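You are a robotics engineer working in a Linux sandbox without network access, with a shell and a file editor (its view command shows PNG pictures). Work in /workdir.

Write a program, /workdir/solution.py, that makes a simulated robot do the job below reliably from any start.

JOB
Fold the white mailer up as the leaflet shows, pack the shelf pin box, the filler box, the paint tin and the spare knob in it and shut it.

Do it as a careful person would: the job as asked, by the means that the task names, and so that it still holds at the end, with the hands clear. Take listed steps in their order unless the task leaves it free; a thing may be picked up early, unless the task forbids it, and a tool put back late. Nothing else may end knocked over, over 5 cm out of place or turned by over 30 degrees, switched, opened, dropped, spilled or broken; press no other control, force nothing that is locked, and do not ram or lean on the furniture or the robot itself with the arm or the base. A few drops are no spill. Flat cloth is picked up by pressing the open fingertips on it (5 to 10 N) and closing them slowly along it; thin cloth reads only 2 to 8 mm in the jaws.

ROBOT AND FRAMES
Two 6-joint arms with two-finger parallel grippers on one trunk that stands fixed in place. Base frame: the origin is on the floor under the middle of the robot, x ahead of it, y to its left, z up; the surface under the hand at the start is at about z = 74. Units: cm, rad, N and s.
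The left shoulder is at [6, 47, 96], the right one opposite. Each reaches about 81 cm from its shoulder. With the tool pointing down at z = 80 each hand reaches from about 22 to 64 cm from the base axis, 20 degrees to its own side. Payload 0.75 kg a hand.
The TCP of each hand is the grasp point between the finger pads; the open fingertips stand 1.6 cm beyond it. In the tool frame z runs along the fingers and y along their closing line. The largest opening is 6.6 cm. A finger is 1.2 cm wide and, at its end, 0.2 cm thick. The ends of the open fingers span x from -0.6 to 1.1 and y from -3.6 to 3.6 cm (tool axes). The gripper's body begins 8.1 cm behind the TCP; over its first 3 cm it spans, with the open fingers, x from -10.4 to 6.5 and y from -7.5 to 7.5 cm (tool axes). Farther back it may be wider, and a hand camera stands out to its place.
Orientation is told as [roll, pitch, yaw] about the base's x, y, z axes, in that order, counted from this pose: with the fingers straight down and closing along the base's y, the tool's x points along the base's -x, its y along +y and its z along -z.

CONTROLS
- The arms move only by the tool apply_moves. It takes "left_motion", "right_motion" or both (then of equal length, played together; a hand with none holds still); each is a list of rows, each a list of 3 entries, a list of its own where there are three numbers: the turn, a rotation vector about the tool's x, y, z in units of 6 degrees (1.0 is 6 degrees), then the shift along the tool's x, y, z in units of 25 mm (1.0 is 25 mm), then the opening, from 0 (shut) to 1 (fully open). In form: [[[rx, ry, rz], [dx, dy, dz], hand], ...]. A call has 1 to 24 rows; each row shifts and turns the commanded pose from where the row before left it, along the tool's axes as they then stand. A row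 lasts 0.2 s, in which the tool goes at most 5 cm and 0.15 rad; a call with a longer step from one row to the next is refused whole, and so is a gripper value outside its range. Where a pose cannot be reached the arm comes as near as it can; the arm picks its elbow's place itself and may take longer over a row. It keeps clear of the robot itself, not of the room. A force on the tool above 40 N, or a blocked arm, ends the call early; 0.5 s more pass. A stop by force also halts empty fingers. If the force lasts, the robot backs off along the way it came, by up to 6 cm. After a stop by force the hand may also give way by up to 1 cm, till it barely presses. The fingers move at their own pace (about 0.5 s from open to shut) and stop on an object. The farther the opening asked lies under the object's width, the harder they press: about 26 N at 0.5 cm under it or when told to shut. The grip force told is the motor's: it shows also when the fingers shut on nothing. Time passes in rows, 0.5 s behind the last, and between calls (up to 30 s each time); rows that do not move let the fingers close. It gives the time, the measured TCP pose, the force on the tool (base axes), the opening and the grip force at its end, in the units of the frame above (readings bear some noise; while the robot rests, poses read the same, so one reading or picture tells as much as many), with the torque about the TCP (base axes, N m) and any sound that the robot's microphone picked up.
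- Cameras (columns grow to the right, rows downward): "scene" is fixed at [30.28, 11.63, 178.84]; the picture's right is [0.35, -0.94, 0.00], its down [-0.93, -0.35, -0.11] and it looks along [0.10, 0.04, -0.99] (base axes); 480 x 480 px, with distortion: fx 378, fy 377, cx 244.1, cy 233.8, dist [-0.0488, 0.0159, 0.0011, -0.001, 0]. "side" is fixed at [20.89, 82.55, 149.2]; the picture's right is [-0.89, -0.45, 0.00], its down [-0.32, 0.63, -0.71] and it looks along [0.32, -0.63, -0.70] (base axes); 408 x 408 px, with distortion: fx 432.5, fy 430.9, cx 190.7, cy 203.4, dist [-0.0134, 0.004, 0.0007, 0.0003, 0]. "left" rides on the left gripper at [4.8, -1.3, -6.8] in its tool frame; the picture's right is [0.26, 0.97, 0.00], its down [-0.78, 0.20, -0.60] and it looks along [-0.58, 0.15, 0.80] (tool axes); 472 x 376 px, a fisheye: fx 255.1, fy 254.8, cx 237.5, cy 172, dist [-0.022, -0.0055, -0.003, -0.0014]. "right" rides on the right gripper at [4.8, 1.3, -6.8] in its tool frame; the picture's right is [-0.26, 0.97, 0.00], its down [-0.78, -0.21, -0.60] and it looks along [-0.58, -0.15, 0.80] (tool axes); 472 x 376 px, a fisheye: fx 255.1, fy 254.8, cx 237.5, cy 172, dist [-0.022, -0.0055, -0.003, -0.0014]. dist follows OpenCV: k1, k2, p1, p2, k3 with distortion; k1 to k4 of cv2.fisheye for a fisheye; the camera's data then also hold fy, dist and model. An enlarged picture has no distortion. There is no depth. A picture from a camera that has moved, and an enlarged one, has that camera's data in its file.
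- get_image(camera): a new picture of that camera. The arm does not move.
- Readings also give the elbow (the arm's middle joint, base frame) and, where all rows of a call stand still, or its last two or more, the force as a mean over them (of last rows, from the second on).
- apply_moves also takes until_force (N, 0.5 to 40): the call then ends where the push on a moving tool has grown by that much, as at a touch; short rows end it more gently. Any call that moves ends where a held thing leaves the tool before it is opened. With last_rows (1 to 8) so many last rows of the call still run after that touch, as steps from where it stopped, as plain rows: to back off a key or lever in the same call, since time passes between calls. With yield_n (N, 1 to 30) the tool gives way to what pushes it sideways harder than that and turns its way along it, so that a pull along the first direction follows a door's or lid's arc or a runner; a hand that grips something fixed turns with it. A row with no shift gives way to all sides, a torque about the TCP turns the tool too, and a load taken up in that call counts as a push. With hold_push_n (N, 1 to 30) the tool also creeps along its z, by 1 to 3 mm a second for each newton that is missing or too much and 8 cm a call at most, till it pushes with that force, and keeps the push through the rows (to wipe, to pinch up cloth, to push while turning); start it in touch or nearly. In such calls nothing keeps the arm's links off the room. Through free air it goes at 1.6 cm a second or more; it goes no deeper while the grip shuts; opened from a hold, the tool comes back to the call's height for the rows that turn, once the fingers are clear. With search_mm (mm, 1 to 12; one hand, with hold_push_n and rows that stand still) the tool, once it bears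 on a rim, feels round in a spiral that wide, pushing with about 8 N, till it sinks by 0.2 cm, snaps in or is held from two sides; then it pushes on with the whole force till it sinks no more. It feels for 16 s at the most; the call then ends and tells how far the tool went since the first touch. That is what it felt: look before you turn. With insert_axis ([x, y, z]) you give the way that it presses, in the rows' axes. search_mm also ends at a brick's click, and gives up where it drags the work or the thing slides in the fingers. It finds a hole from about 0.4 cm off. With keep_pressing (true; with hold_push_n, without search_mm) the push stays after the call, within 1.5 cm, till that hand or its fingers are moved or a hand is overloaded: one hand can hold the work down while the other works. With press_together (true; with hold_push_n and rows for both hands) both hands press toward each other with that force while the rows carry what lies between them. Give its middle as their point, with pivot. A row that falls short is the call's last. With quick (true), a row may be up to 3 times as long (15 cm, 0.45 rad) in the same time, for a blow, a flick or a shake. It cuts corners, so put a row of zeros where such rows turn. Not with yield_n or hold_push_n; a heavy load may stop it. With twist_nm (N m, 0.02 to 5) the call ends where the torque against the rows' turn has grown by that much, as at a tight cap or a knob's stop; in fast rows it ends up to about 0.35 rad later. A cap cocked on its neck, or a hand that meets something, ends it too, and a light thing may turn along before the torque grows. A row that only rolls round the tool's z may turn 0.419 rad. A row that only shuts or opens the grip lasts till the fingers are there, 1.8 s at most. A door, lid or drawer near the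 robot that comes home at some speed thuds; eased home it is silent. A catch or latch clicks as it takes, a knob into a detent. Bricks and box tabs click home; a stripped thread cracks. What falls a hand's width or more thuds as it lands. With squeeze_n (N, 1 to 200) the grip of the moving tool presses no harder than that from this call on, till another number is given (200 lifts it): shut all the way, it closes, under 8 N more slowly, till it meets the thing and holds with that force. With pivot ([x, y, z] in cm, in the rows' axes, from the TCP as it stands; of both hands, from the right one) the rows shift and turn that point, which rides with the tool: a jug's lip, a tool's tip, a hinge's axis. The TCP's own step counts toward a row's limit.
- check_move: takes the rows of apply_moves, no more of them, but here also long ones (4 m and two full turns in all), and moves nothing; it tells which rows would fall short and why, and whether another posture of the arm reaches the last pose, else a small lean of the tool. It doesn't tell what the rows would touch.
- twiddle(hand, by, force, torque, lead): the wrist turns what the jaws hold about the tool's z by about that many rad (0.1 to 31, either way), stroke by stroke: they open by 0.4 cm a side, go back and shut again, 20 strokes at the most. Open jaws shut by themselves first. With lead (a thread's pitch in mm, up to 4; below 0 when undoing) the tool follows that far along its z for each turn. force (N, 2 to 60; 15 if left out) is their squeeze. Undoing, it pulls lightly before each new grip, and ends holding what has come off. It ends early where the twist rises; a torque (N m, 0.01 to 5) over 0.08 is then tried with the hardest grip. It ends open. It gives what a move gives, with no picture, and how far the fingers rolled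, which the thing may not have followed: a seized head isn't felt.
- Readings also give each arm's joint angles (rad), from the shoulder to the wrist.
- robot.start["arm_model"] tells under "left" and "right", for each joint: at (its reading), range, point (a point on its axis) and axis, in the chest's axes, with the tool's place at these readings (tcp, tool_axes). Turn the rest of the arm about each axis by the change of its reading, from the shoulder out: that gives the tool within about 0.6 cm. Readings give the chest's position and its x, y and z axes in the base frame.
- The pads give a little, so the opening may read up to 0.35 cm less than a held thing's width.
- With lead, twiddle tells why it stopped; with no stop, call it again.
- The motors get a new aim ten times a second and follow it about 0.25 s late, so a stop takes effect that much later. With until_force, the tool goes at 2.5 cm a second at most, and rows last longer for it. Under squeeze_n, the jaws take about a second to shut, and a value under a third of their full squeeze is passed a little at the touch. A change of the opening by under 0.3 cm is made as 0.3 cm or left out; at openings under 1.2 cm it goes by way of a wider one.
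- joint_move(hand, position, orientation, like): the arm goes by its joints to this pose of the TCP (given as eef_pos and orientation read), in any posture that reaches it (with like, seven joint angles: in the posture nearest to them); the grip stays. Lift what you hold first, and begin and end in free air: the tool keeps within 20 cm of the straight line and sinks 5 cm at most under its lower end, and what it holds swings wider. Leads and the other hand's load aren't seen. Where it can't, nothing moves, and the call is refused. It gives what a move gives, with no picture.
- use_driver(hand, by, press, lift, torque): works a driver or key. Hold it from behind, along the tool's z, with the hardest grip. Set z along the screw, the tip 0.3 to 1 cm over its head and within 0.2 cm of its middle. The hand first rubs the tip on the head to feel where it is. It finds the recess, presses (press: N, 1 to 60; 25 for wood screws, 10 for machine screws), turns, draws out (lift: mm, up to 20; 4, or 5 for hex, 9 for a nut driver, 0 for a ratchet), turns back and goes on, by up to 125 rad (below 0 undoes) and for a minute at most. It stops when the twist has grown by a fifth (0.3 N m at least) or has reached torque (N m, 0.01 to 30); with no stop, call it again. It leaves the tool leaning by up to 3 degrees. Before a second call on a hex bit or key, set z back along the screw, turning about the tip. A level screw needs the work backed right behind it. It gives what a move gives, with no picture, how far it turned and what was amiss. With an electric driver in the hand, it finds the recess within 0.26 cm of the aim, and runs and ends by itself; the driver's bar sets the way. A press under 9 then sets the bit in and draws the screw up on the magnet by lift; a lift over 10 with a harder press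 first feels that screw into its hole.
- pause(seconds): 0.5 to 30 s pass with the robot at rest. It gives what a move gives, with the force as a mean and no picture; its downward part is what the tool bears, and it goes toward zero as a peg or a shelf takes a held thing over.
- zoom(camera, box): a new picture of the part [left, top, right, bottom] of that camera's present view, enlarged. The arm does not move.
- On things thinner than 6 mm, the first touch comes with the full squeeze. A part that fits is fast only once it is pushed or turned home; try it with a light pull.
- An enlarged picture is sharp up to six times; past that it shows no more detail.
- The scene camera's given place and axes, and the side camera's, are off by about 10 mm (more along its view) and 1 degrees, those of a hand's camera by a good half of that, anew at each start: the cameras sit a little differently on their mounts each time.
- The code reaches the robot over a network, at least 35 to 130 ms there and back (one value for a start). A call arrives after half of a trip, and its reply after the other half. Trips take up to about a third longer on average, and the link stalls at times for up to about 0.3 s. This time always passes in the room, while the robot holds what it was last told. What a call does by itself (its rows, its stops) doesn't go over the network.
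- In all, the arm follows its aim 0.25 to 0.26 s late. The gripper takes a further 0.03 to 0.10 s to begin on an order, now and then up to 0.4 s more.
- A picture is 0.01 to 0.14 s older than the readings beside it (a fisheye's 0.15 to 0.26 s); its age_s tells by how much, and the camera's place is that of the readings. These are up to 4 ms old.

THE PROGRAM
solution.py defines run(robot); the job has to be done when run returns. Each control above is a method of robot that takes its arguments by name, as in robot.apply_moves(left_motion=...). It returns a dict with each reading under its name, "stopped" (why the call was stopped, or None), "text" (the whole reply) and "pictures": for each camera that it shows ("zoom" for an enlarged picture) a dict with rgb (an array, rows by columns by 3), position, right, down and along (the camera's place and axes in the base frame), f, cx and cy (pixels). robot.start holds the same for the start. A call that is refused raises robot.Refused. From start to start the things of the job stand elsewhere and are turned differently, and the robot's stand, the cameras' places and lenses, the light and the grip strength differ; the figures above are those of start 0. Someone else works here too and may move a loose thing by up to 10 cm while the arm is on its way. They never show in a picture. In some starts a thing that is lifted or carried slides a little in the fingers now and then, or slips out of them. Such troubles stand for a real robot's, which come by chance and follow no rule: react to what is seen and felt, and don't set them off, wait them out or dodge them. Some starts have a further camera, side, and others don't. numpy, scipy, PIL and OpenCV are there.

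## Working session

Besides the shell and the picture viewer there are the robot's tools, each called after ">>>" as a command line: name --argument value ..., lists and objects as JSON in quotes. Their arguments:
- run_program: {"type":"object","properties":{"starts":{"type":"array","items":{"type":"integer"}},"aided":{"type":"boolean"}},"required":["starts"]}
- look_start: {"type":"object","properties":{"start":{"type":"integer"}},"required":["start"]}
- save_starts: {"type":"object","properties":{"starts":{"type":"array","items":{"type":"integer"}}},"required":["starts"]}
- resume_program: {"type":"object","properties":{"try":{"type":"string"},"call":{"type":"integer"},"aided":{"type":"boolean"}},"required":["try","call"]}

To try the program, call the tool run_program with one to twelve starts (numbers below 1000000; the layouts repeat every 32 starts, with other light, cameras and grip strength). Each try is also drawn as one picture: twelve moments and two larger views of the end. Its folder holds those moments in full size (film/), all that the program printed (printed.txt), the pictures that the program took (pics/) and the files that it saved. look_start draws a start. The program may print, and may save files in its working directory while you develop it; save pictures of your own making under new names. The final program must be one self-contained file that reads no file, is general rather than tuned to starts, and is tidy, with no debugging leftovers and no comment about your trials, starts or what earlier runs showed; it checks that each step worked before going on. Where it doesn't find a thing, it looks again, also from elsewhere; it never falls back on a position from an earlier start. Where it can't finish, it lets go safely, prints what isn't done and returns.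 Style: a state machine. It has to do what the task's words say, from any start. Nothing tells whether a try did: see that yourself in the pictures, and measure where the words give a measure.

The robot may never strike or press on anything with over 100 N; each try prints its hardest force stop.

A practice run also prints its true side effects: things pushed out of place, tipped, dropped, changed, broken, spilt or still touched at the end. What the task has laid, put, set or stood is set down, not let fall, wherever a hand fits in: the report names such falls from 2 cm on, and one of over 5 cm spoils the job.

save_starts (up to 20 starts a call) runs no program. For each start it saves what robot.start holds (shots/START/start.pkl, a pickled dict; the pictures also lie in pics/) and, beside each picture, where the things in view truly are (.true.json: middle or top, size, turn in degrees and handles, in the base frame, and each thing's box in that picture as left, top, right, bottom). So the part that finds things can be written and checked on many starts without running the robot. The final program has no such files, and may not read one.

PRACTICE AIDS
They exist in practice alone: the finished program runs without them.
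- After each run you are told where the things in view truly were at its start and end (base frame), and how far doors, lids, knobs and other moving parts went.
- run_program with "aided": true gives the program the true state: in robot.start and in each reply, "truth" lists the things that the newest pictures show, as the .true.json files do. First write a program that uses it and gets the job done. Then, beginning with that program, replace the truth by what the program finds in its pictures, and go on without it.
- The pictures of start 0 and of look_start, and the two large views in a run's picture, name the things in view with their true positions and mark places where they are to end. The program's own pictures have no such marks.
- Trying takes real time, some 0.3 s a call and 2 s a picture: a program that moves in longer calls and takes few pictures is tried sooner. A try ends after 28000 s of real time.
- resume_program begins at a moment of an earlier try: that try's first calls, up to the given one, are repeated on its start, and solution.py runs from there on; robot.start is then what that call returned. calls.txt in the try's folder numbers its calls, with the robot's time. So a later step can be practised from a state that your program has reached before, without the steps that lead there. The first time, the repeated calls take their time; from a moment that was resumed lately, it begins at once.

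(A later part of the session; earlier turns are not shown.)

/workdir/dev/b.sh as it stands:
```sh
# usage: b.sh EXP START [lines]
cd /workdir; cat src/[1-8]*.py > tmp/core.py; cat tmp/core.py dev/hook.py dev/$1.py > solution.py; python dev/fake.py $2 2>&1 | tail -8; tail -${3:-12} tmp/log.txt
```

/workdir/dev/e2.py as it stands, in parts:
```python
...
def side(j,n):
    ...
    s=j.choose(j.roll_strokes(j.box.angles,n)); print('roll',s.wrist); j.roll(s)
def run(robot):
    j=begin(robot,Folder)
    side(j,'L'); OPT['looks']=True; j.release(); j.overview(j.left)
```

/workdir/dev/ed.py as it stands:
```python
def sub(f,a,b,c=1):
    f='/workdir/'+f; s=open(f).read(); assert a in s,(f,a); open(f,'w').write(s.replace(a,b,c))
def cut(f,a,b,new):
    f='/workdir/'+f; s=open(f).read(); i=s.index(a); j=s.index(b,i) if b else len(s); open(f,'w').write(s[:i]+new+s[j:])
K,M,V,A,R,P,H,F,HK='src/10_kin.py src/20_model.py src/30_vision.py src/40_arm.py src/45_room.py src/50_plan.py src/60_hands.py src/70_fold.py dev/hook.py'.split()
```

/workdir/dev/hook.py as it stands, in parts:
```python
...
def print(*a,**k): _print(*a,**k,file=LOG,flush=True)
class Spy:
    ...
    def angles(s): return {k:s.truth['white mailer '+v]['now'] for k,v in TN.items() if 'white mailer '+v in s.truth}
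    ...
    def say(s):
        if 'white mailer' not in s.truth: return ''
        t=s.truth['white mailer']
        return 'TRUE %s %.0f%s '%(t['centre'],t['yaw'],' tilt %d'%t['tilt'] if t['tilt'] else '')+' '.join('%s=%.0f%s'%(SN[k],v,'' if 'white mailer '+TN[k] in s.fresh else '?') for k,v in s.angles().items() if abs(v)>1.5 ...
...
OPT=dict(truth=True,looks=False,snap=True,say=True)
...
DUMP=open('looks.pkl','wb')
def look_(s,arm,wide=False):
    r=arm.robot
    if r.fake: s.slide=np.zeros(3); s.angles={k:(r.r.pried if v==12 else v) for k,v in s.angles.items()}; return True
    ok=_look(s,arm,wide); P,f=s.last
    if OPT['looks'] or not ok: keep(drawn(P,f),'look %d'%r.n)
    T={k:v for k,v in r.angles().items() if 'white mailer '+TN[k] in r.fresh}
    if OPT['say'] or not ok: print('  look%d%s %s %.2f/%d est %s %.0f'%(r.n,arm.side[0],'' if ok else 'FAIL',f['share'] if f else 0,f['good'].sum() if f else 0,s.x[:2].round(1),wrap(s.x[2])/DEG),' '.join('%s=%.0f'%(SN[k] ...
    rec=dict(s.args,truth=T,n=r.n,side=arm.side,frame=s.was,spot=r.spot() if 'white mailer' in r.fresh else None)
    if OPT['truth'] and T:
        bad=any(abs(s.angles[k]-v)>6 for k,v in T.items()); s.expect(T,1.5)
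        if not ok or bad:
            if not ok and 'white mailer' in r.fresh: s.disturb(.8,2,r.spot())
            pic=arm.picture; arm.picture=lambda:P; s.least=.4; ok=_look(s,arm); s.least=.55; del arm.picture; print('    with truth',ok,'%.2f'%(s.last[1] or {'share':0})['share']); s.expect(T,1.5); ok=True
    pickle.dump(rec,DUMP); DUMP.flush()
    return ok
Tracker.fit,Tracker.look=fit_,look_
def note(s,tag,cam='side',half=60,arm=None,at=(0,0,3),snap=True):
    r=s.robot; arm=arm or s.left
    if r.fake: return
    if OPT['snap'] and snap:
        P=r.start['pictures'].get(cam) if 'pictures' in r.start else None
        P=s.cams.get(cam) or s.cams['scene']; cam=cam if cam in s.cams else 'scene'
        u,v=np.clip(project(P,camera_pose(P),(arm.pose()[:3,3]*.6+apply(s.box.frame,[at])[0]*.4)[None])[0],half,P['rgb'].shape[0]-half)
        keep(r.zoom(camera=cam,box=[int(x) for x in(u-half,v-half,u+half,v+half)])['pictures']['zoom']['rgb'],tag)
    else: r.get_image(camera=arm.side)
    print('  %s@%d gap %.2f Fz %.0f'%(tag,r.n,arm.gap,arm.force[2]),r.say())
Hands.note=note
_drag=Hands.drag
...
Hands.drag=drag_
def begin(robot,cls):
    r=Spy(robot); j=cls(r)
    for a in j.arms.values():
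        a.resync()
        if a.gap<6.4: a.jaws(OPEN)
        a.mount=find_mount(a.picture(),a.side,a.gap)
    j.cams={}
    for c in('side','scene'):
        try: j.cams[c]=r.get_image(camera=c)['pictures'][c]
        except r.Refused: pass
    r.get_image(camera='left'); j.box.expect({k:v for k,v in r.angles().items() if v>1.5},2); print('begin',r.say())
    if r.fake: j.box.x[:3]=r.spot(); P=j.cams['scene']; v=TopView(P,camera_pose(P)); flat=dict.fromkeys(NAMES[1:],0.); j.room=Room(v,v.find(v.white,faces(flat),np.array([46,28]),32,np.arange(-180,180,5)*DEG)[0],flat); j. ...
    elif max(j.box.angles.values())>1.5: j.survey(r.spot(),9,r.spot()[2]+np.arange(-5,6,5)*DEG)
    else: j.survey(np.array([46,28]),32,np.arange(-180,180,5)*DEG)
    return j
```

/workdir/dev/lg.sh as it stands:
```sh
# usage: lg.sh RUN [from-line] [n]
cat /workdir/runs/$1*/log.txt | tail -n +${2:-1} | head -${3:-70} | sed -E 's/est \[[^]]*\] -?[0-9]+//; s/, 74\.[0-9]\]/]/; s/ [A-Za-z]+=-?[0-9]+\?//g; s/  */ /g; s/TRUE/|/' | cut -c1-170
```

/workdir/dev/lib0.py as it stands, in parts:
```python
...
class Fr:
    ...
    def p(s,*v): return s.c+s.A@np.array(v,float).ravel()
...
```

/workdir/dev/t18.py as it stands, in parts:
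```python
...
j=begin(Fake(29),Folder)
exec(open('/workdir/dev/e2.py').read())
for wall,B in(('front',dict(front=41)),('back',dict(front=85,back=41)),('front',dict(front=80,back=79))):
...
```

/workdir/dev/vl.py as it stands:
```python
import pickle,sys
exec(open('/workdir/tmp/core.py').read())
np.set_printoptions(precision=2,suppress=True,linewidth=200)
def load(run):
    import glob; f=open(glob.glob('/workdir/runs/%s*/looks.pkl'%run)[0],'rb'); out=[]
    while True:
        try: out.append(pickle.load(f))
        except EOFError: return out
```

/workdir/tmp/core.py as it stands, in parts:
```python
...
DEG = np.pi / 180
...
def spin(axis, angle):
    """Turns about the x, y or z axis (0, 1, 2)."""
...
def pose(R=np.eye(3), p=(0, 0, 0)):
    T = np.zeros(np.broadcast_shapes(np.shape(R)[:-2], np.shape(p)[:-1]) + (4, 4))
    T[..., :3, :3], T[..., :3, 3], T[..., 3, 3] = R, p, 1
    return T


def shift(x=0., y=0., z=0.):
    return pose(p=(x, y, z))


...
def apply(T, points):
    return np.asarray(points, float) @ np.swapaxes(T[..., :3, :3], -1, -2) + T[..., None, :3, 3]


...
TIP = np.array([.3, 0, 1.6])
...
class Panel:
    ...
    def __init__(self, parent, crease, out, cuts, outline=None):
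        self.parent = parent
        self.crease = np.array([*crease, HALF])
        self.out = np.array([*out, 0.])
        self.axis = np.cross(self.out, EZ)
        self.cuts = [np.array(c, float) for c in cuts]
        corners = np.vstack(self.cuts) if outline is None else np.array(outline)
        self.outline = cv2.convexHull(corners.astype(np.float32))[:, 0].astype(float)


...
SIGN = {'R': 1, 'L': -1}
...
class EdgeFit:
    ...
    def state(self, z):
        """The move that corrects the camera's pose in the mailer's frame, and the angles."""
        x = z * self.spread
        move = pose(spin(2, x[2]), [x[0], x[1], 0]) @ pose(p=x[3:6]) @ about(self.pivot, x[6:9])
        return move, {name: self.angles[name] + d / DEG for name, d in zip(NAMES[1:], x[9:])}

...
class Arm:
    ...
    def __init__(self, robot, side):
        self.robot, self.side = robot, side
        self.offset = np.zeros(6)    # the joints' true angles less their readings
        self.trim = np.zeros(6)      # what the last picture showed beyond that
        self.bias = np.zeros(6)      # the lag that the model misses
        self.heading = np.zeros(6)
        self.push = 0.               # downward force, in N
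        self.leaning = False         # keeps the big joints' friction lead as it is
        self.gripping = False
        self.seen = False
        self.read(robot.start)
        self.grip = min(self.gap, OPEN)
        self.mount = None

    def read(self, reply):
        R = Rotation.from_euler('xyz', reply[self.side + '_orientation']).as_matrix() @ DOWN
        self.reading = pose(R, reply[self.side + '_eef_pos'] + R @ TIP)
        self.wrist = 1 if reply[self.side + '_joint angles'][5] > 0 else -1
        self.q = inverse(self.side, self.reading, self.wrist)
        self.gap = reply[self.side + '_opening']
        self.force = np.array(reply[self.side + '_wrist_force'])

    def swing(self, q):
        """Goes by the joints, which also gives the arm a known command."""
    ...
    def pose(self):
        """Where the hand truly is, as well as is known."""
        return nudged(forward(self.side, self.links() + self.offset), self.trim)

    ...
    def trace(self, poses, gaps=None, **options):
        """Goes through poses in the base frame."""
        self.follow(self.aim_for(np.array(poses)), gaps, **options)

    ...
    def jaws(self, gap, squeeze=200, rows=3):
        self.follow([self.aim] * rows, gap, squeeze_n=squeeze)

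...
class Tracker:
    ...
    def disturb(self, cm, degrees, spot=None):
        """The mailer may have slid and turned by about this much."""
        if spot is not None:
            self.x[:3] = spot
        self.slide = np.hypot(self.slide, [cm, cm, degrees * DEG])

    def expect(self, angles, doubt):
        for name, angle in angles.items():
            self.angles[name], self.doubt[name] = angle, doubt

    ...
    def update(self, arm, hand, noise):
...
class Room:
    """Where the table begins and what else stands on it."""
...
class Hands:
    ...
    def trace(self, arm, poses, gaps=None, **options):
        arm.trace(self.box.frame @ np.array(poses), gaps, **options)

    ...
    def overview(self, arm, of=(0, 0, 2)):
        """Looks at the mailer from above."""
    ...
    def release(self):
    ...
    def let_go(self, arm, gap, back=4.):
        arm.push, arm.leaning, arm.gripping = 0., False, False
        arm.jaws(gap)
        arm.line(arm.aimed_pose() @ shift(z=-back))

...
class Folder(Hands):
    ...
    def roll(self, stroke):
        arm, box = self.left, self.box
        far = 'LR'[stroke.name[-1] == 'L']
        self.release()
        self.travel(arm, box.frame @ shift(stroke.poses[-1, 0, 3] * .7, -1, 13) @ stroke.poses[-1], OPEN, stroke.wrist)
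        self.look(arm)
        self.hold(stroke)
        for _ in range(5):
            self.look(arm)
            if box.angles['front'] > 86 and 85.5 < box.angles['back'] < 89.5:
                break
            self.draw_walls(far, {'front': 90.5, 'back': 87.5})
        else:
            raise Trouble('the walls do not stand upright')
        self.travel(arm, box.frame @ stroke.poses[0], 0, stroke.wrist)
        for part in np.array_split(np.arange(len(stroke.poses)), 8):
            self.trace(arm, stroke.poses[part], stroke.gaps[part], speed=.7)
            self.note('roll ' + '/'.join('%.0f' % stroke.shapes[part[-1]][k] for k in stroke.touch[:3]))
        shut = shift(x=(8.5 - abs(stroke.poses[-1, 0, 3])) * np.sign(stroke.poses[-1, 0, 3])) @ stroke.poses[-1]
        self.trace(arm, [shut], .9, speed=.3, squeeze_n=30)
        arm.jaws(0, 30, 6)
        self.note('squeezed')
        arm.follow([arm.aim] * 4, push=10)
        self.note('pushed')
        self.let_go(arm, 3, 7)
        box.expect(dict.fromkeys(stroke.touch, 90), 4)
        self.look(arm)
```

View /workdir/runs/050_start29/m.png

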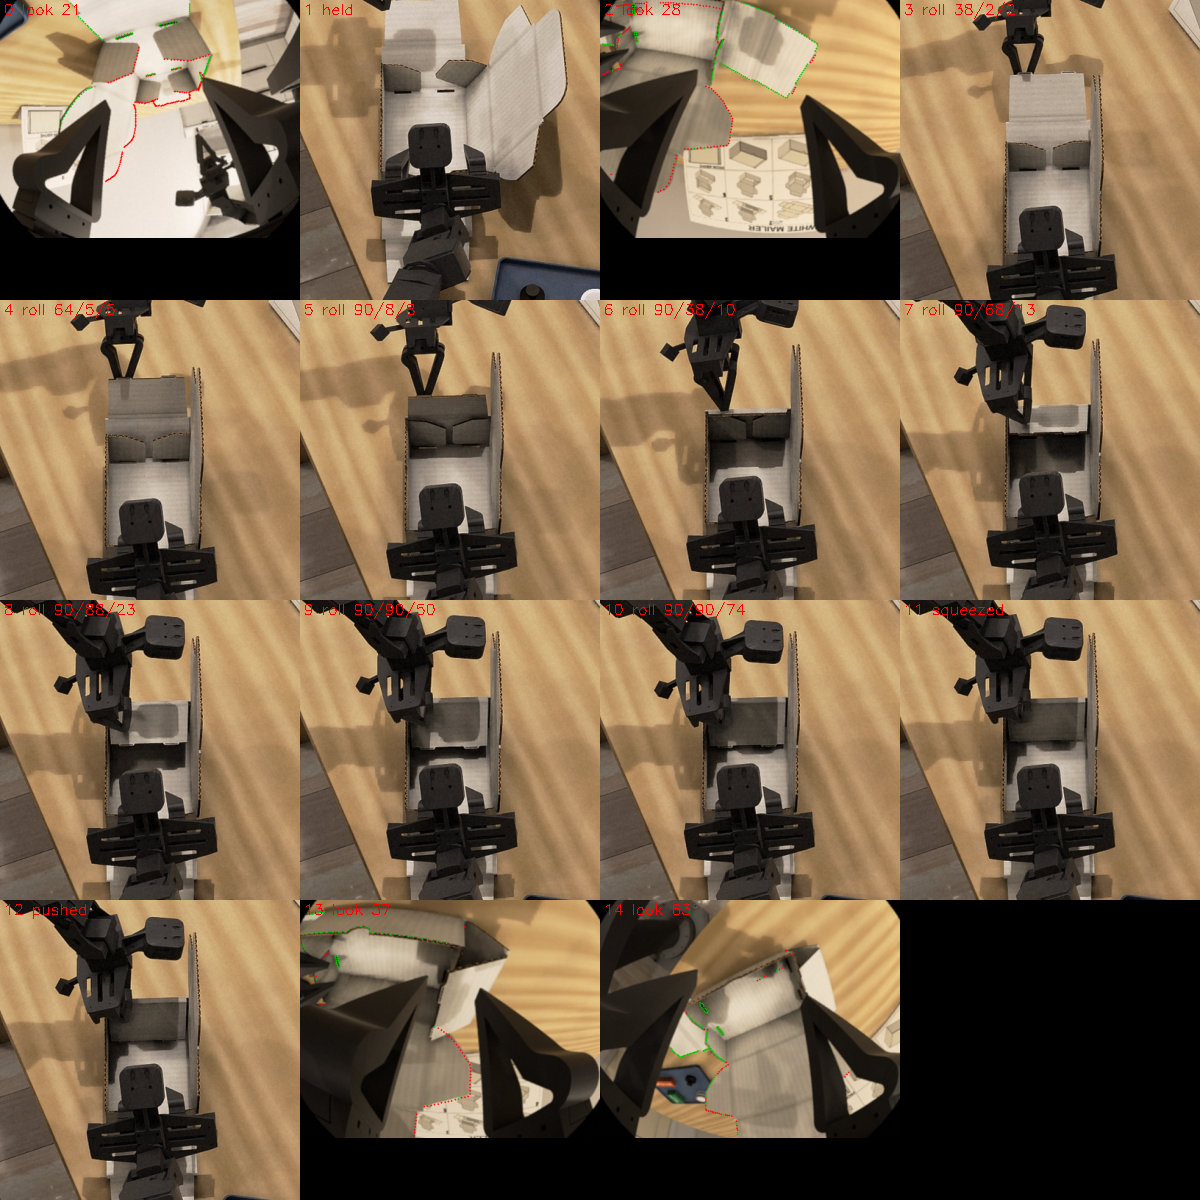

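```bash
cd /workdir
sed -n 1,92p src/45_room.py | grep -n "class \|def \|self\.[a-z_]* *=" | head -40
python - <<'EOF'
exec(open('/workdir/dev/ed.py').read())
sub(HK,"def begin(robot,cls):\n    r=Spy(robot); j=cls(r)\n",'''JOB=[]; SAVED=open('states.pkl','wb'); ROOMS=[]
def save():
    if not JOB or JOB[0].robot.fake: return
    j=JOB[0]; drop=lambda o,*k:{a:b for a,b in o.__dict__.items() if a not in k}
    if j.room is not None and not(ROOMS and ROOMS[-1] is j.room): ROOMS.append(j.room); pickle.dump(('room',j.room.__dict__),SAVED)
    pickle.dump((j.robot.n,dict(j=drop(j,'robot','arms','left','right','box','room','cams'),box=drop(j.box,'arms','last','args'),arms={k:drop(a,'robot','picture') for k,a in j.arms.items()},
        cams={k:{**c,'rgb':np.zeros(c['rgb'].shape[:2]+(0,))} for k,c in j.cams.items()},truth=j.robot.truth)),SAVED); SAVED.flush()
def begin(robot,cls):
    r=Spy(robot); j=cls(r); j.cams={}; JOB.append(j)
    if 'STATE' in globals():
        import zlib,base64; room,S=pickle.loads(zlib.decompress(base64.b64decode(STATE)))
        j.__dict__.update(S['j']); j.box.__dict__.update(S['box']); j.cams=S['cams']; r.truth=S['truth']; j.room=Room.__new__(Room); j.room.__dict__.update(room)
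        for k,a in j.arms.items():
            a.__dict__.update(S['arms'][k])
            if r.fake: r.r.p[k]=apply(a.command,[-TIP])[0]; r.r.R[k]=a.command[:3,:3]; r.r.st[k+'_joint angles']=list(np.insert(a.q,2,0))
        print('restored',r.say()); return j
''')
sub(HK,"    j.cams={}\n    for c in","    for c in")
sub(HK,"    pickle.dump(rec,DUMP); DUMP.flush()\n","    pickle.dump(rec,DUMP); DUMP.flush(); save()\n")
sub(HK,"arm.force[2]),r.say())\nHands.note","arm.force[2]),r.say()); save()\nHands.note")
open('dev/state.py','w').write('''import sys,glob,pickle,zlib,base64,re
d=glob.glob('/workdir/runs/%s*'%sys.argv[1])[0]; n=int(sys.argv[2]); f=open(d+'/states.pkl','rb')
while True:
    k,v=pickle.load(f)
    if k=='room': room=v
    elif k==n: break
base=int(re.search(r'BASE=(\\d+)',open(d+'/solution.py').read()+'BASE=0').group(1)) if len(sys.argv)<4 else int(sys.argv[3])
print('BASE=%d'%(base+n)); print('STATE=%r'%base64.b64encode(zlib.compress(pickle.dumps((room,v)))).decode())
sys.stderr.write('resume %s call %d\\n'%(d.split('/')[-1],base+n))
''')
open('dev/r.sh','w').write('''# usage: r.sh EXP RUN n [lines] ; needs "BASE=" in that run's solution.py if it was itself resumed
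cd /workdir; cat src/[1-8]*.py > tmp/core.py; python dev/state.py $2 $3 > tmp/st.py; cat tmp/core.py dev/hook.py tmp/st.py dev/$1.py > solution.py; python dev/fake.py 29 2>&1 | tail -8; tail -${4:-12} tmp/log.txt | cut -c1-200
''')
cut(F,"        shut = shift(x=","        self.let_go(arm, 3, 7)",'''        self.click(stroke)

    def click(self, stroke):
        """Squeezes the inner wall's foot against the outer wall, so that its tabs slide over the slots, and pushes them in."""
        arm, box, sx = self.left, self.box, SIGN[stroke.name[-1]]
        R = spin(1, -3 * sx * DEG) @ stroke.poses[-1, :3, :3]
        y = stroke.poses[-1, 1, 3]
        self.trace(arm, [pose(R, (sx * 7.5, y, 1))], 3.4, speed=.4)
        self.note('low')
        self.trace(arm, [pose(R, (sx * 8.5, y, 1.1))], .9, speed=.15, squeeze_n=40)
        arm.jaws(0, 40, 6)
        self.note('squeezed')
        arm.jaws(0, 7, 4)
        self.trace(arm, [pose(R, (sx * 8.5, y, .6))], push=12, speed=.1)
        self.note('pushed')
''')
cut('dev/e2.py',"def run(robot)",None,'''BASE=462
def run(robot):
    j=begin(robot,Folder)
    side(j,'L'); OPT['looks']=True; j.release(); j.overview(j.left)
''')
EOF
NOW='{"front wall":81,"back wall":67,"right front ear":92,"right back ear":88,"left front ear":92,"left back ear":90,"left outer wall":24}' AT='[41.8,20,-111]' sh dev/b.sh e2 29 30
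```

```text
11:def cells(points):
15:def opened(mask, size):
19:def grown(mask, size):
23:class TopView:
26:    def __init__(self, picture, camera):
27:        self.eye = camera[:3, 3]
29:        self.seen = ((pixels > 0) & (pixels < np.array(picture['rgb'].shape[1::-1]) - 1)).all(-1)
30:        self.rgb = sample(cv2.GaussianBlur(picture['rgb'].astype(np.float32), (0, 0), .7), pixels) + 4
36:        self.wood = self.seen & (warmth > .5 * pale + .5 * warm) & (bright > .3 * level)
37:        self.blue = self.seen & (warmth < pale - .25)
38:        self.white = self.seen & ~self.wood & ~self.blue & (bright > .68 * level)
40:    def cover(self, polygons):
48:    def find(self, colour, polygons, near, radius, yaws):
64:class Room:
67:    def __init__(self, view, spot, angles):
71:        self.front = GRID[np.convolve(wooden, np.ones(8), 'valid').argmax(), 0, 0]
78:        self.free = cv2.distanceTransform((~(low | tall)).astype(np.uint8), cv2.DIST_L2, 3) * CELL
80:        self.tall = np.vstack([rim + (TABLE + z) * EZ for z in range(0, 30, 4)])
81:        self.points = np.vstack([self.tall, GRID[::4, ::4][low[::4, ::4]] + 2.6 * EZ])
83:    def margin(self, angles, frames):
FAKE ok 34 calls 49.000000000000156
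begin TRUE [41.8, 20, 74.1] -111 F=81 B=67 feL=92 oL=24 feR=92 beR=88
roll 1
```

>>> resume_program --try "048_start29" --call 462 --aided true

```text
start 29: the program ran to its end; ended at 975 s after 64 calls; force stops 0; side effects: none; picture: runs/051_start29/film.png
truly, at the start (base frame, cm): white mailer middle [46.4, 25.6, 74.1], turned -66.0 degrees; shelf pin box middle [46.0, -19.1, 75.4], turned 152.0 degrees; white mailer inside top [46.8, 25.8, 74.3], turned -66.0 degrees; filler box middle [39.9, -14.3, 75.3], turned -125.0 degrees; paint tin middle [51.1, -10.9, 75.5], turned 148.0 degrees; spare knob middle [44.9, -6.6, 75.5], turned 148.0 degrees; white mailer front wall middle [38.9, 22.2, 74.1], turned to 0.0 degrees (shut 90.0, open 0.0); white mailer right front ear middle [43.4, 12.3, 74.1], turned to -0.0 degrees (shut 90.0, open 0.0); white mailer right outer wall middle [51.3, 14.9, 74.1], turned to -0.0 degrees (shut 90.0, open 0.0); white mailer left front ear middle [34.5, 32.1, 74.1], turned to -0.0 degrees (shut 90.0, open 0.0); white mailer right wall top middle [52.6, 11.9, 74.1], turned to 0.0 degrees (shut 90.0, open 0.0); white mailer left outer wall middle [41.6, 36.3, 74.1], turned to -0.0 degrees (shut 90.0, open 0.0); white mailer back wall middle [54.0, 29.0, 74.1], turned to -0.0 degrees (shut 90.0, open 0.0); white mailer right inner wall middle [53.9, 9.0, 74.1], turned to 0.0 degrees (shut 90.0, open 0.0); white mailer right back ear middle [58.3, 19.1, 74.1], turned to 0.0 degrees (shut 90.0, open 0.0); shallow blue tray middle [45.4, -13.0, 74.7], turned 148.0 degrees
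truly, at the end (base frame, cm): white mailer middle [41.2, 20.2, 74.1], turned -108.0 degrees; shelf pin box middle [46.0, -19.1, 75.4], turned 152.0 degrees; white mailer inside top [41.6, 20.1, 74.3], turned -108.0 degrees; filler box middle [39.9, -14.3, 75.3], turned -125.0 degrees; paint tin middle [51.1, -10.9, 75.5], turned 148.0 degrees; spare knob middle [44.9, -6.6, 75.5], turned 148.0 degrees; white mailer tuck flap middle [46.7, 18.5, 93.0], turned to -0.0 degrees (shut 90.0, open 0.0); white mailer lid middle [46.5, 18.5, 85.2], turned to -0.9 degrees (shut 90.0, open 0.0); white mailer left wall top middle [43.8, 28.3, 80.0], turned to 79.9 degrees (shut 90.0, open 0.0); white mailer front wall middle [36.1, 21.9, 77.0], turned to 89.3 degrees (shut 90.0, open 0.0); white mailer left lid wing middle [49.5, 27.9, 85.3], turned to 1.3 degrees (shut 90.0, open 0.0); white mailer left front ear middle [40.9, 29.2, 76.9], turned to 89.5 degrees (shut 90.0, open 0.0); white mailer left inner wall middle [43.7, 28.0, 77.2], turned to 99.3 degrees (shut 90.0, open 0.0); white mailer left outer wall middle [43.9, 28.6, 77.1], turned to 89.6 degrees (shut 90.0, open 0.0); white mailer left back ear middle [46.7, 27.4, 76.9], turned to 89.5 degrees (shut 90.0, open 0.0); white mailer right lid wing middle [43.5, 9.2, 85.3], turned to 1.1 degrees (shut 90.0, open 0.0)
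truly, parts that move: white mailer front wall turns from 90 (shut) to 0 (open) degrees: 0 at the start, 0 to 90.2 on the way, 89.3 at the end; white mailer right front ear turns from 90 (shut) to 0 (open) degrees: -0 at the start, -0 to 99.2 on the way, 92.7 at the end; white mailer right outer wall turns from 90 (shut) to 0 (open) degrees: -0 at the start, -0 to 0.9 on the way, 0.8 at the end; white mailer left front ear turns from 90 (shut) to 0 (open) degrees: -0 at the start, -0 to 91.8 on the way, 89.5 at the end; white mailer right wall top turns from 90 (shut) to 0 (open) degrees: 0 at the start, 0 to 0 on the way, -0 at the end; white mailer left outer wall turns from 90 (shut) to 0 (open) degrees: -0 at the start, -0 to 90.5 on the way, 89.6 at the end; white mailer back wall turns from 90 (shut) to 0 (open) degrees: -0 at the start, -0 to 89.8 on the way, 89.8 at the end; white mailer right inner wall turns from 90 (shut) to 0 (open) degrees: 0 at the start, 0 to 0 on the way, 0 at the end
```

```bash
cd /workdir && sh dev/lg.sh 051 5 90
```

```text
 look21r FAIL 0.42/82 | [41.8, 20.1] -111 feL=92 feR=92 beR=88
 with truth True 0.42
 held@25 gap 6.52 Fz 24 | [41.8, 20.1] -111 F=90 B=59 feR=90 beR=85
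 look26l 0.63/135 F=80 B=66 beR=88 | [41.8, 20.1] -111 F=90 B=59 feR=90 beR=85
 with truth True 0.80
 look28l FAIL 0.50/119 F=90 beR=85 | [41.8, 20.1] -111 F=82 B=86 feR=90 beR=81
 with truth True 0.61
 look30l 0.64/147 feR=90 beR=81 | [41.8, 20.1] -111 F=90 B=89 feR=94 beR=84
 roll 38/2/2@33 gap 0.00 Fz -5 | [41.8, 20.1] -111 F=90 B=89 oL=37 tL=3 iL=2 feR=94 beR=84
 roll 64/5/5@35 gap 0.00 Fz -4 | [41.8, 20.1] -111 F=90 B=89 feL=92 oL=62 tL=7 iL=6 feR=94 beR=84
 roll 90/8/8@37 gap 0.00 Fz -4 | [41.8, 20.1] -111 B=89 feL=92 oL=90 tL=7 iL=5 feR=94 beR=84
 roll 90/38/10@39 gap 0.99 Fz -1 | [41.8, 20.1] -111 B=89 feL=92 oL=90 tL=33 iL=12 feR=94 beR=85
 roll 90/68/13@41 gap 3.96 Fz 4 | [41.8, 20.1] -111 B=89 feL=92 beL=90 oL=90 tL=69 iL=12 feR=94 beR=85
 roll 90/88/23@43 gap 4.74 Fz 7 | [41.8, 20.1] -111 B=89 feL=92 beL=90 oL=86 tL=94 iL=14 feR=94 beR=85
 roll 90/90/50@45 gap 3.02 Fz 7 | [41.8, 20.1] -111 F=90 feL=92 beL=91 oL=89 tL=98 iL=40 feR=94 beR=85
 roll 90/90/74@47 gap 2.67 Fz 5 | [41.8, 20.1] -111 F=90 feL=91 beL=91 oL=89 tL=98 iL=54 feR=94 beR=85
 low@49 gap 3.35 Fz 12 | [41.8, 20.1] -111 F=90 feL=91 beL=90 oL=89 tL=98 iL=55 feR=94 beR=85
 SOUND 50 heard: click, click
 squeezed@52 gap 0.86 Fz -1 | [41.7, 20.1] -110 B=89 feL=90 beL=90 oL=90 tL=80 iL=101 feR=95 beR=85
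 pushed@55 gap 0.92 Fz 26 | [41.7, 20.1] -110 B=89 feL=90 beL=90 oL=90 tL=80 iL=101 feR=95 beR=84
 look58l FAIL 0.24/26 feR=94 tL=90 iL=90 | [41.2, 20.2] -108 tilt 1 B=90 feL=90 beL=90 oL=90 tL=80 iL=99 feR=99 beR=84
 with truth True 0.58
 look64l FAIL 0.53/81 F=81 | [41.2, 20.2] -108 F=89 feL=90 beL=90 oL=90 tL=80 iL=99
 with truth True 0.53
```

```bash
cd /workdir
python - <<'EOF'
exec(open('/workdir/dev/ed.py').read())
sub(A,"        self.force = np.array(reply[self.side + '_wrist_force'])\n","        self.force = np.array(reply[self.side + '_wrist_force'])\n        self.clicks += ''.join(re.findall(r'heard:.*', reply.get('text', ''))).count('click')\n")
sub(A,"        self.seen = False\n","        self.seen = False\n        self.clicks = 0\n")
sub(F,"            if box.angles['front'] > 86 and 85.5 < box.angles['back'] < 89.5:","            if box.angles['outer ' + far] > 80 or box.angles['front'] > 86 and 85.5 < box.angles['back'] < 89.5:")
cut(F,"        self.note('squeezed')\n",None,'''        self.note('squeezed')
        if not arm.clicks:
            arm.jaws(0, 7, 4)
            self.trace(arm, [pose(R, (sx * 8.5, y, .6))], push=12, speed=.1)
            self.note('pushed')
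        self.let_go(arm, 3, 7)
        self.release()
        box.disturb(.6, 3)
        box.expect({**dict(zip(stroke.touch, (90, 83, 97, 90, 90))), 'front': 89, 'back': 89}, 3)
        self.overview(arm)
''')
sub(F,"        y = stroke.poses[-1, 1, 3]\n","        y, arm.clicks = stroke.poses[-1, 1, 3], 0\n")
cut('dev/e2.py',"BASE=462",None,'''def run(robot):
    j=begin(robot,Folder)
    side(j,'R')
''')
EOF
sh dev/r.sh e2 051 64
```

```text
FAKE ok 47 calls 67.20000000000041
restored TRUE [41.2, 20.2, 74.1] -108 F=89 B=90 feL=90 beL=90? oL=90 tL=80? iL=99? feR=93 beR=77
tilt 1
drag by front to [36. 12. 90.]
roll 1resume 051_start29 call 526
```

>>> resume_program --try "051_start29" --call 526 --aided true

```text
start 29: the program ran to its end; ended at 1092 s after 70 calls; force stops 0; side effects: none; picture: runs/052_start29/film.png
truly, at the start (base frame, cm): white mailer middle [46.4, 25.6, 74.1], turned -66.0 degrees; shelf pin box middle [46.0, -19.1, 75.4], turned 152.0 degrees; white mailer inside top [46.8, 25.8, 74.3], turned -66.0 degrees; filler box middle [39.9, -14.3, 75.3], turned -125.0 degrees; paint tin middle [51.1, -10.9, 75.5], turned 148.0 degrees; spare knob middle [44.9, -6.6, 75.5], turned 148.0 degrees; white mailer front wall middle [38.9, 22.2, 74.1], turned to 0.0 degrees (shut 90.0, open 0.0); white mailer right front ear middle [43.4, 12.3, 74.1], turned to -0.0 degrees (shut 90.0, open 0.0); white mailer right outer wall middle [51.3, 14.9, 74.1], turned to -0.0 degrees (shut 90.0, open 0.0); white mailer left front ear middle [34.5, 32.1, 74.1], turned to -0.0 degrees (shut 90.0, open 0.0); white mailer right wall top middle [52.6, 11.9, 74.1], turned to 0.0 degrees (shut 90.0, open 0.0); white mailer left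 outer wall middle [41.6, 36.3, 74.1], turned to -0.0 degrees (shut 90.0, open 0.0); white mailer back wall middle [54.0, 29.0, 74.1], turned to -0.0 degrees (shut 90.0, open 0.0); white mailer right inner wall middle [53.9, 9.0, 74.1], turned to 0.0 degrees (shut 90.0, open 0.0); white mailer right back ear middle [58.3, 19.1, 74.1], turned to 0.0 degrees (shut 90.0, open 0.0); shallow blue tray middle [45.4, -13.0, 74.7], turned 148.0 degrees
truly, at the end (base frame, cm): white mailer middle [35.5, 11.7, 74.2], turned 85.0 degrees; shelf pin box middle [46.0, -19.1, 75.4], turned 152.0 degrees; white mailer inside top [35.1, 11.7, 74.3], turned 85.0 degrees; filler box middle [39.9, -14.3, 75.3], turned -125.0 degrees; paint tin middle [51.1, -10.9, 75.5], turned 148.0 degrees; spare knob middle [44.9, -6.6, 75.5], turned 148.0 degrees; white mailer tuck flap middle [29.7, 12.2, 93.0], turned to -0.0 degrees (shut 90.0, open 0.0); white mailer lid middle [29.9, 12.2, 85.2], turned to -0.7 degrees (shut 90.0, open 0.0); white mailer left lid wing middle [28.9, 2.4, 85.3], turned to -1.4 degrees (shut 90.0, open 0.0); white mailer left wall top middle [34.7, 3.2, 79.9], turned to 94.9 degrees (shut 90.0, open 0.0); white mailer right lid wing middle [30.9, 21.9, 85.3], turned to 1.1 degrees (shut 90.0, open 0.0); white mailer front wall middle [40.9, 11.2, 77.0], turned to 90.5 degrees (shut 90.0, open 0.0); white mailer right wall top middle [36.3, 20.1, 80.0], turned to 79.9 degrees (shut 90.0, open 0.0); white mailer left inner wall middle [34.8, 3.5, 77.0], turned to 84.8 degrees (shut 90.0, open 0.0); white mailer left front ear middle [37.7, 2.9, 76.9], turned to 89.5 degrees (shut 90.0, open 0.0); white mailer left outer wall middle [34.7, 2.8, 77.1], turned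 to 89.6 degrees (shut 90.0, open 0.0)
truly, parts that move: white mailer front wall turns from 90 (shut) to 0 (open) degrees: 0 at the start, 0 to 90.5 on the way, 90.5 at the end; white mailer right front ear turns from 90 (shut) to 0 (open) degrees: -0 at the start, -0 to 99.2 on the way, 89.5 at the end; white mailer right outer wall turns from 90 (shut) to 0 (open) degrees: -0 at the start, -0 to 90.5 on the way, 89.6 at the end; white mailer left front ear turns from 90 (shut) to 0 (open) degrees: -0 at the start, -0 to 91.8 on the way, 89.5 at the end; white mailer right wall top turns from 90 (shut) to 0 (open) degrees: 0 at the start, 0 to 98.6 on the way, 79.9 at the end; white mailer left outer wall turns from 90 (shut) to 0 (open) degrees: -0 at the start, -0 to 90.5 on the way, 89.6 at the end; white mailer back wall turns from 90 (shut) to 0 (open) degrees: -0 at the start, -0 to 89.8 on the way, 89 at the end; white mailer right inner wall turns from 90 (shut) to 0 (open) degrees: 0 at the start, 0 to 107 on the way, 99.3 at the end
```

```bash
cd /workdir && sh dev/lg.sh 052 0 90
```

```text
restored | [41.2, 20.2] -108 F=89 feL=90 beL=90 oL=90 tL=80 iL=99
tilt 1
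 look3l 0.78/48 feR=99 beR=83 | [41.2, 20.2] -108 F=89 B=90 feL=90 beL=90 oL=90 tL=80 iL=99 feR=93 beR=77
 with truth True 0.78
 pinched@6 gap 0.20 Fz 2 | [41.2, 20.2] -108 F=90 B=90 feL=90 oL=90 tL=80 iL=99 feR=93 beR=77
 peak@9 gap 0.20 Fz 2 | [40.4, 16.7, 81.1] -106 tilt 48 F=90 B=88 feL=90 oL=90 tL=80 iL=99 feR=92 beR=83 oR=44 tR=3
 look13l 0.80/44 beR=77 | [41.5, 20.2] -108 F=90 B=88 feL=90 beL=90 oL=90 tL=80 iL=99 feR=92 beR=84
 with truth False 0.78
drag by front to [36. 12. 90.]
 look16l FAIL 0.00/0 | [41.5, 20.2] -108 F=90 B=88 feL=90 tL=80 iL=99 feR=92 beR=84 oR=22
 with truth False 0.00
 look23l FAIL 0.70/22 | [36.0, 12.3] 88 F=90 B=88 feL=90 oL=90 tL=80 iL=99 feR=92 beR=84
 with truth False 0.74
roll 1
 look25l 0.75/76 | [36.0, 12.3] 88 F=90 B=88 feR=92 beR=84 oR=21
 look29r FAIL 0.27/37 | [36.0, 12.3] 88 feL=90 beL=90 oL=90 tL=80 iL=99 feR=92
 with truth False 0.27
 held@34 gap 6.54 Fz 27 | [35.6, 12.2] 86 tilt 1 F=90 B=88 feL=90 beL=90 oL=90 tL=95 iL=85
 look35l 0.70/74 tL=80 iL=99 | [35.6, 12.2] 86 tilt 1 F=90 B=88 feL=90 beL=90 oL=90 tL=95 iL=85
 with truth True 0.69
 roll 37/2/2@39 gap 0.00 Fz -5 | [35.6, 12.2] 86 tilt 1 F=90 feL=90 beL=90 oL=90 tL=95 iL=85 oR=36 tR=4 iR=3
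 roll 64/5/5@41 gap 0.00 Fz -4 | [35.7, 12.2] 86 tilt 1 feL=90 beL=90 oL=90 tL=95 iL=85 feR=92 oR=63 tR=7 iR=6
 roll 90/8/8@43 gap 0.00 Fz 2 | [35.7, 12.2] 86 tilt 1 feL=90 beL=90 oL=90 tL=95 iL=85 feR=92 oR=90 tR=9 iR=7
 roll 90/36/10@45 gap 0.89 Fz 2 | [35.7, 12.1] 85 feL=90 beL=90 oL=90 tL=95 iL=85 feR=92 oR=90 tR=31 iR=13
 roll 90/64/12@47 gap 3.58 Fz 2 | [35.7, 12.1] 85 feL=90 beL=89 oL=90 tL=95 iL=85 feR=92 oR=90 tR=61 iR=12
 roll 90/88/19@49 gap 4.91 Fz 4 | [35.7, 12.1] 85 feL=90 beL=90 oL=90 tL=95 iL=85 feR=92 beR=89 oR=86 tR=93 iR=11
 roll 90/90/46@51 gap 3.35 Fz 8 | [35.8, 12.1] 85 feL=90 beL=90 oL=90 tL=95 iL=85 feR=92 beR=90 oR=89 tR=99 iR=27
 roll 90/90/74@53 gap 2.60 Fz 5 | [35.8, 12.1] 85 feL=90 beL=90 oL=90 tL=95 iL=85 feR=92 beR=90 oR=89 tR=98 iR=54
 low@55 gap 3.45 Fz 4 | [35.8, 12.1] 85 feL=90 beL=90 oL=90 tL=95 iL=85 feR=91 beR=89 oR=89 tR=98 iR=55
 squeezed@58 gap 0.86 Fz -4 | [35.8, 12.0] 85 feL=90 beL=90 oL=90 tL=95 iL=85 feR=90 beR=90 oR=90 tR=73 iR=107
 SOUND 60 heard: click, click
 pushed@61 gap 0.93 Fz 13 | [35.8, 12.0] 85 feL=90 beL=90 oL=90 tL=95 iL=85 feR=90 beR=90 oR=90 tR=80 iR=100
 look70l FAIL 0.53/47 tR=83 | [35.5, 11.7] 85 F=90 feL=90 oL=90 tL=95 iL=85 tR=80
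 with truth True 0.55
```

View /workdir/runs/052_start29/m.png

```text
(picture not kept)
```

```bash
cd /workdir
cat src/45_room.py; ls runs/052_start29
```

```text
# ---------------------------------------------------------------- the table from above

CELL = .5
GRID = np.stack(np.meshgrid(np.arange(10, 95, CELL), np.arange(-50, 90, CELL), [TABLE], indexing='ij'), -1)[:, :, 0]
TRAY = np.array([(-8.5, -10, 1), (8.5, -10, 1), (8.5, 10, 1), (-8.5, 10, 1)])
STAND_FRONT = 17.5    # nothing on the table may come nearer to the robot's stand


def cells(points):
    return (points[..., :2] - GRID[0, 0, :2]) / CELL


def opened(mask, size):
    return cv2.morphologyEx(mask.astype(np.uint8), cv2.MORPH_OPEN, disc(size)) > 0


def grown(mask, size):
    return cv2.dilate(mask.astype(np.uint8), disc(size)) > 0


class TopView:
    """A picture laid on the table's plane and sorted into wood, white card and blue tray."""

    def __init__(self, picture, camera):
        self.eye = camera[:3, 3]
        pixels = project(picture, camera, GRID)
        self.seen = ((pixels > 0) & (pixels < np.array(picture['rgb'].shape[1::-1]) - 1)).all(-1)
        self.rgb = sample(cv2.GaussianBlur(picture['rgb'].astype(np.float32), (0, 0), .7), pixels) + 4
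        warmth, bright = np.log(self.rgb[..., 0] / self.rgb[..., 2]), self.rgb.mean(-1)
        middle = self.seen & (abs(GRID[..., 0] - 50) < 15) & (abs(GRID[..., 1] - 15) < 50)
        lit = middle & (bright > .6 * np.percentile(bright[middle], 80))
        pale, warm = np.percentile(warmth[lit], [5, 75])
        level = np.median(bright[lit & (warmth > (pale + warm) / 2)])
        self.wood = self.seen & (warmth > .5 * pale + .5 * warm) & (bright > .3 * level)
        self.blue = self.seen & (warmth < pale - .25)
        self.white = self.seen & ~self.wood & ~self.blue & (bright > .68 * level)

    def cover(self, polygons):
        """The cells that polygons in the base frame hide in this view."""
        mask = np.zeros(GRID.shape[:2], np.uint8)
        for points in polygons:
            points = self.eye + (points - self.eye) * (self.eye[2] - TABLE) / np.maximum(self.eye[2] - points[:, 2:], 3)
            cv2.fillPoly(mask, [(cells(points)[:, ::-1] * 8).round().astype(np.int32)], 1, shift=3)
        return mask > 0

    def find(self, colour, polygons, near, radius, yaws):
        """The spot within the radius where a thing's silhouette fits best, and how well it fits (up to 1)."""
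        evidence = (2. * colour - self.wood - self.white - self.blue).astype(np.float32)
        allowed = np.linalg.norm(GRID[..., :2] - near[:2], axis=-1) < radius
        i, j = cells(np.asarray(near, float)).round().astype(int)
        fits = []
        for yaw in yaws:
            inside = self.cover([apply(on_table([*GRID[i, j, :2], yaw]), polygon) for polygon in polygons])
            border = grown(inside, 11) & ~inside
            kernel = (inside / inside.sum() - border / border.sum()).astype(np.float32) / 2
            score = cv2.filter2D(evidence, -1, kernel, anchor=(int(j), int(i)), borderType=cv2.BORDER_CONSTANT) * allowed
            at = np.unravel_index(score.argmax(), score.shape)
            fits.append((score[at], *GRID[at][:2], yaw))
        return np.array(max(fits)[1:]), max(fits)[0]


class Room:
    """Where the table begins and what else stands on it."""

    def __init__(self, view, spot, angles):
        mailer = grown(view.cover([apply(on_table(spot), face) for face in faces(angles)]), 9)
        known = view.seen & ~mailer & (abs(GRID[..., 1] - 20) < 45)
        wooden = (view.wood & known).sum(1) > .35 * known.sum(1)
        self.front = GRID[np.convolve(wooden, np.ones(8), 'valid').argmax(), 0, 0]
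        self.tray, score = view.find(view.blue, [TRAY], (42, -14), 30, np.arange(0, 180, 5) * DEG)
        if score < .25:
            raise Trouble('the tray is not in sight')
        low = view.cover([apply(on_table(self.tray), TRAY * [1.05, 1.05, 0])])
        tall = opened(view.white & ~mailer & ~grown(low, 5) & (GRID[..., 0] > self.front + 3), 3)
        tall = opened(cv2.morphologyEx(tall.astype(np.uint8), cv2.MORPH_CLOSE, disc(9)), 9)
        self.free = cv2.distanceTransform((~(low | tall)).astype(np.uint8), cv2.DIST_L2, 3) * CELL
        rim = np.unique((GRID[tall & grown(~tall, 3)] / 3).round(), axis=0) * [3, 3, 0]
        self.tall = np.vstack([rim + (TABLE + z) * EZ for z in range(0, 30, 4)])
        self.points = np.vstack([self.tall, GRID[::4, ::4][low[::4, ::4]] + 2.6 * EZ])

    def margin(self, angles, frames):
        """How well the mailer, so folded, stands on the table and clear of other things in each of the frames."""
        points = card(angles)
        rim = cv2.convexHull(points[:, :2].astype(np.float32))[:, 0].astype(float)
        outline = np.vstack([rim, along_lines([np.vstack([rim, rim[:1]])], 5)[0][:, :2]])
        outline = apply(frames, points[np.linalg.norm(outline[:, None] - points[:, :2], axis=-1).argmin(1)])
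        stands = apply(frames, np.vstack([np.insert(PANELS['floor'].outline, 2, 0, 1), points.mean(0) * 1.5]))
        at = np.clip(cells(outline).round().astype(int), 0, np.array(self.free.shape) - 1)
        return np.min([self.free[at[..., 0], at[..., 1]].min(-1) - 1.5, outline[..., 0].min(-1) - STAND_FRONT,
                       stands[..., 0].min(-1) - self.front - .5], 0)
calls.txt
film
film.png
log.txt
looks.pkl
m.png
m1.png
pics
printed.txt
solution.py
states.pkl
```

```bash
cd /workdir
cat > dev/t19.py <<'EOF'
exec(open('/workdir/dev/vl.py').read())
L=[r for r in load('052') if r['n'] in(29,70,23)]+[r for r in load('051') if r['n']==58]
ims=[cv2.resize(r['picture']['rgb'][...,::-1],None,fx=1.3,fy=1.3,interpolation=cv2.INTER_CUBIC) for r in L]
cv2.imwrite('/workdir/tmp/a.png',np.vstack([np.hstack(ims[:2]),np.hstack(ims[2:])]))
EOF
python dev/t19.py
```

```text
(no output)
```

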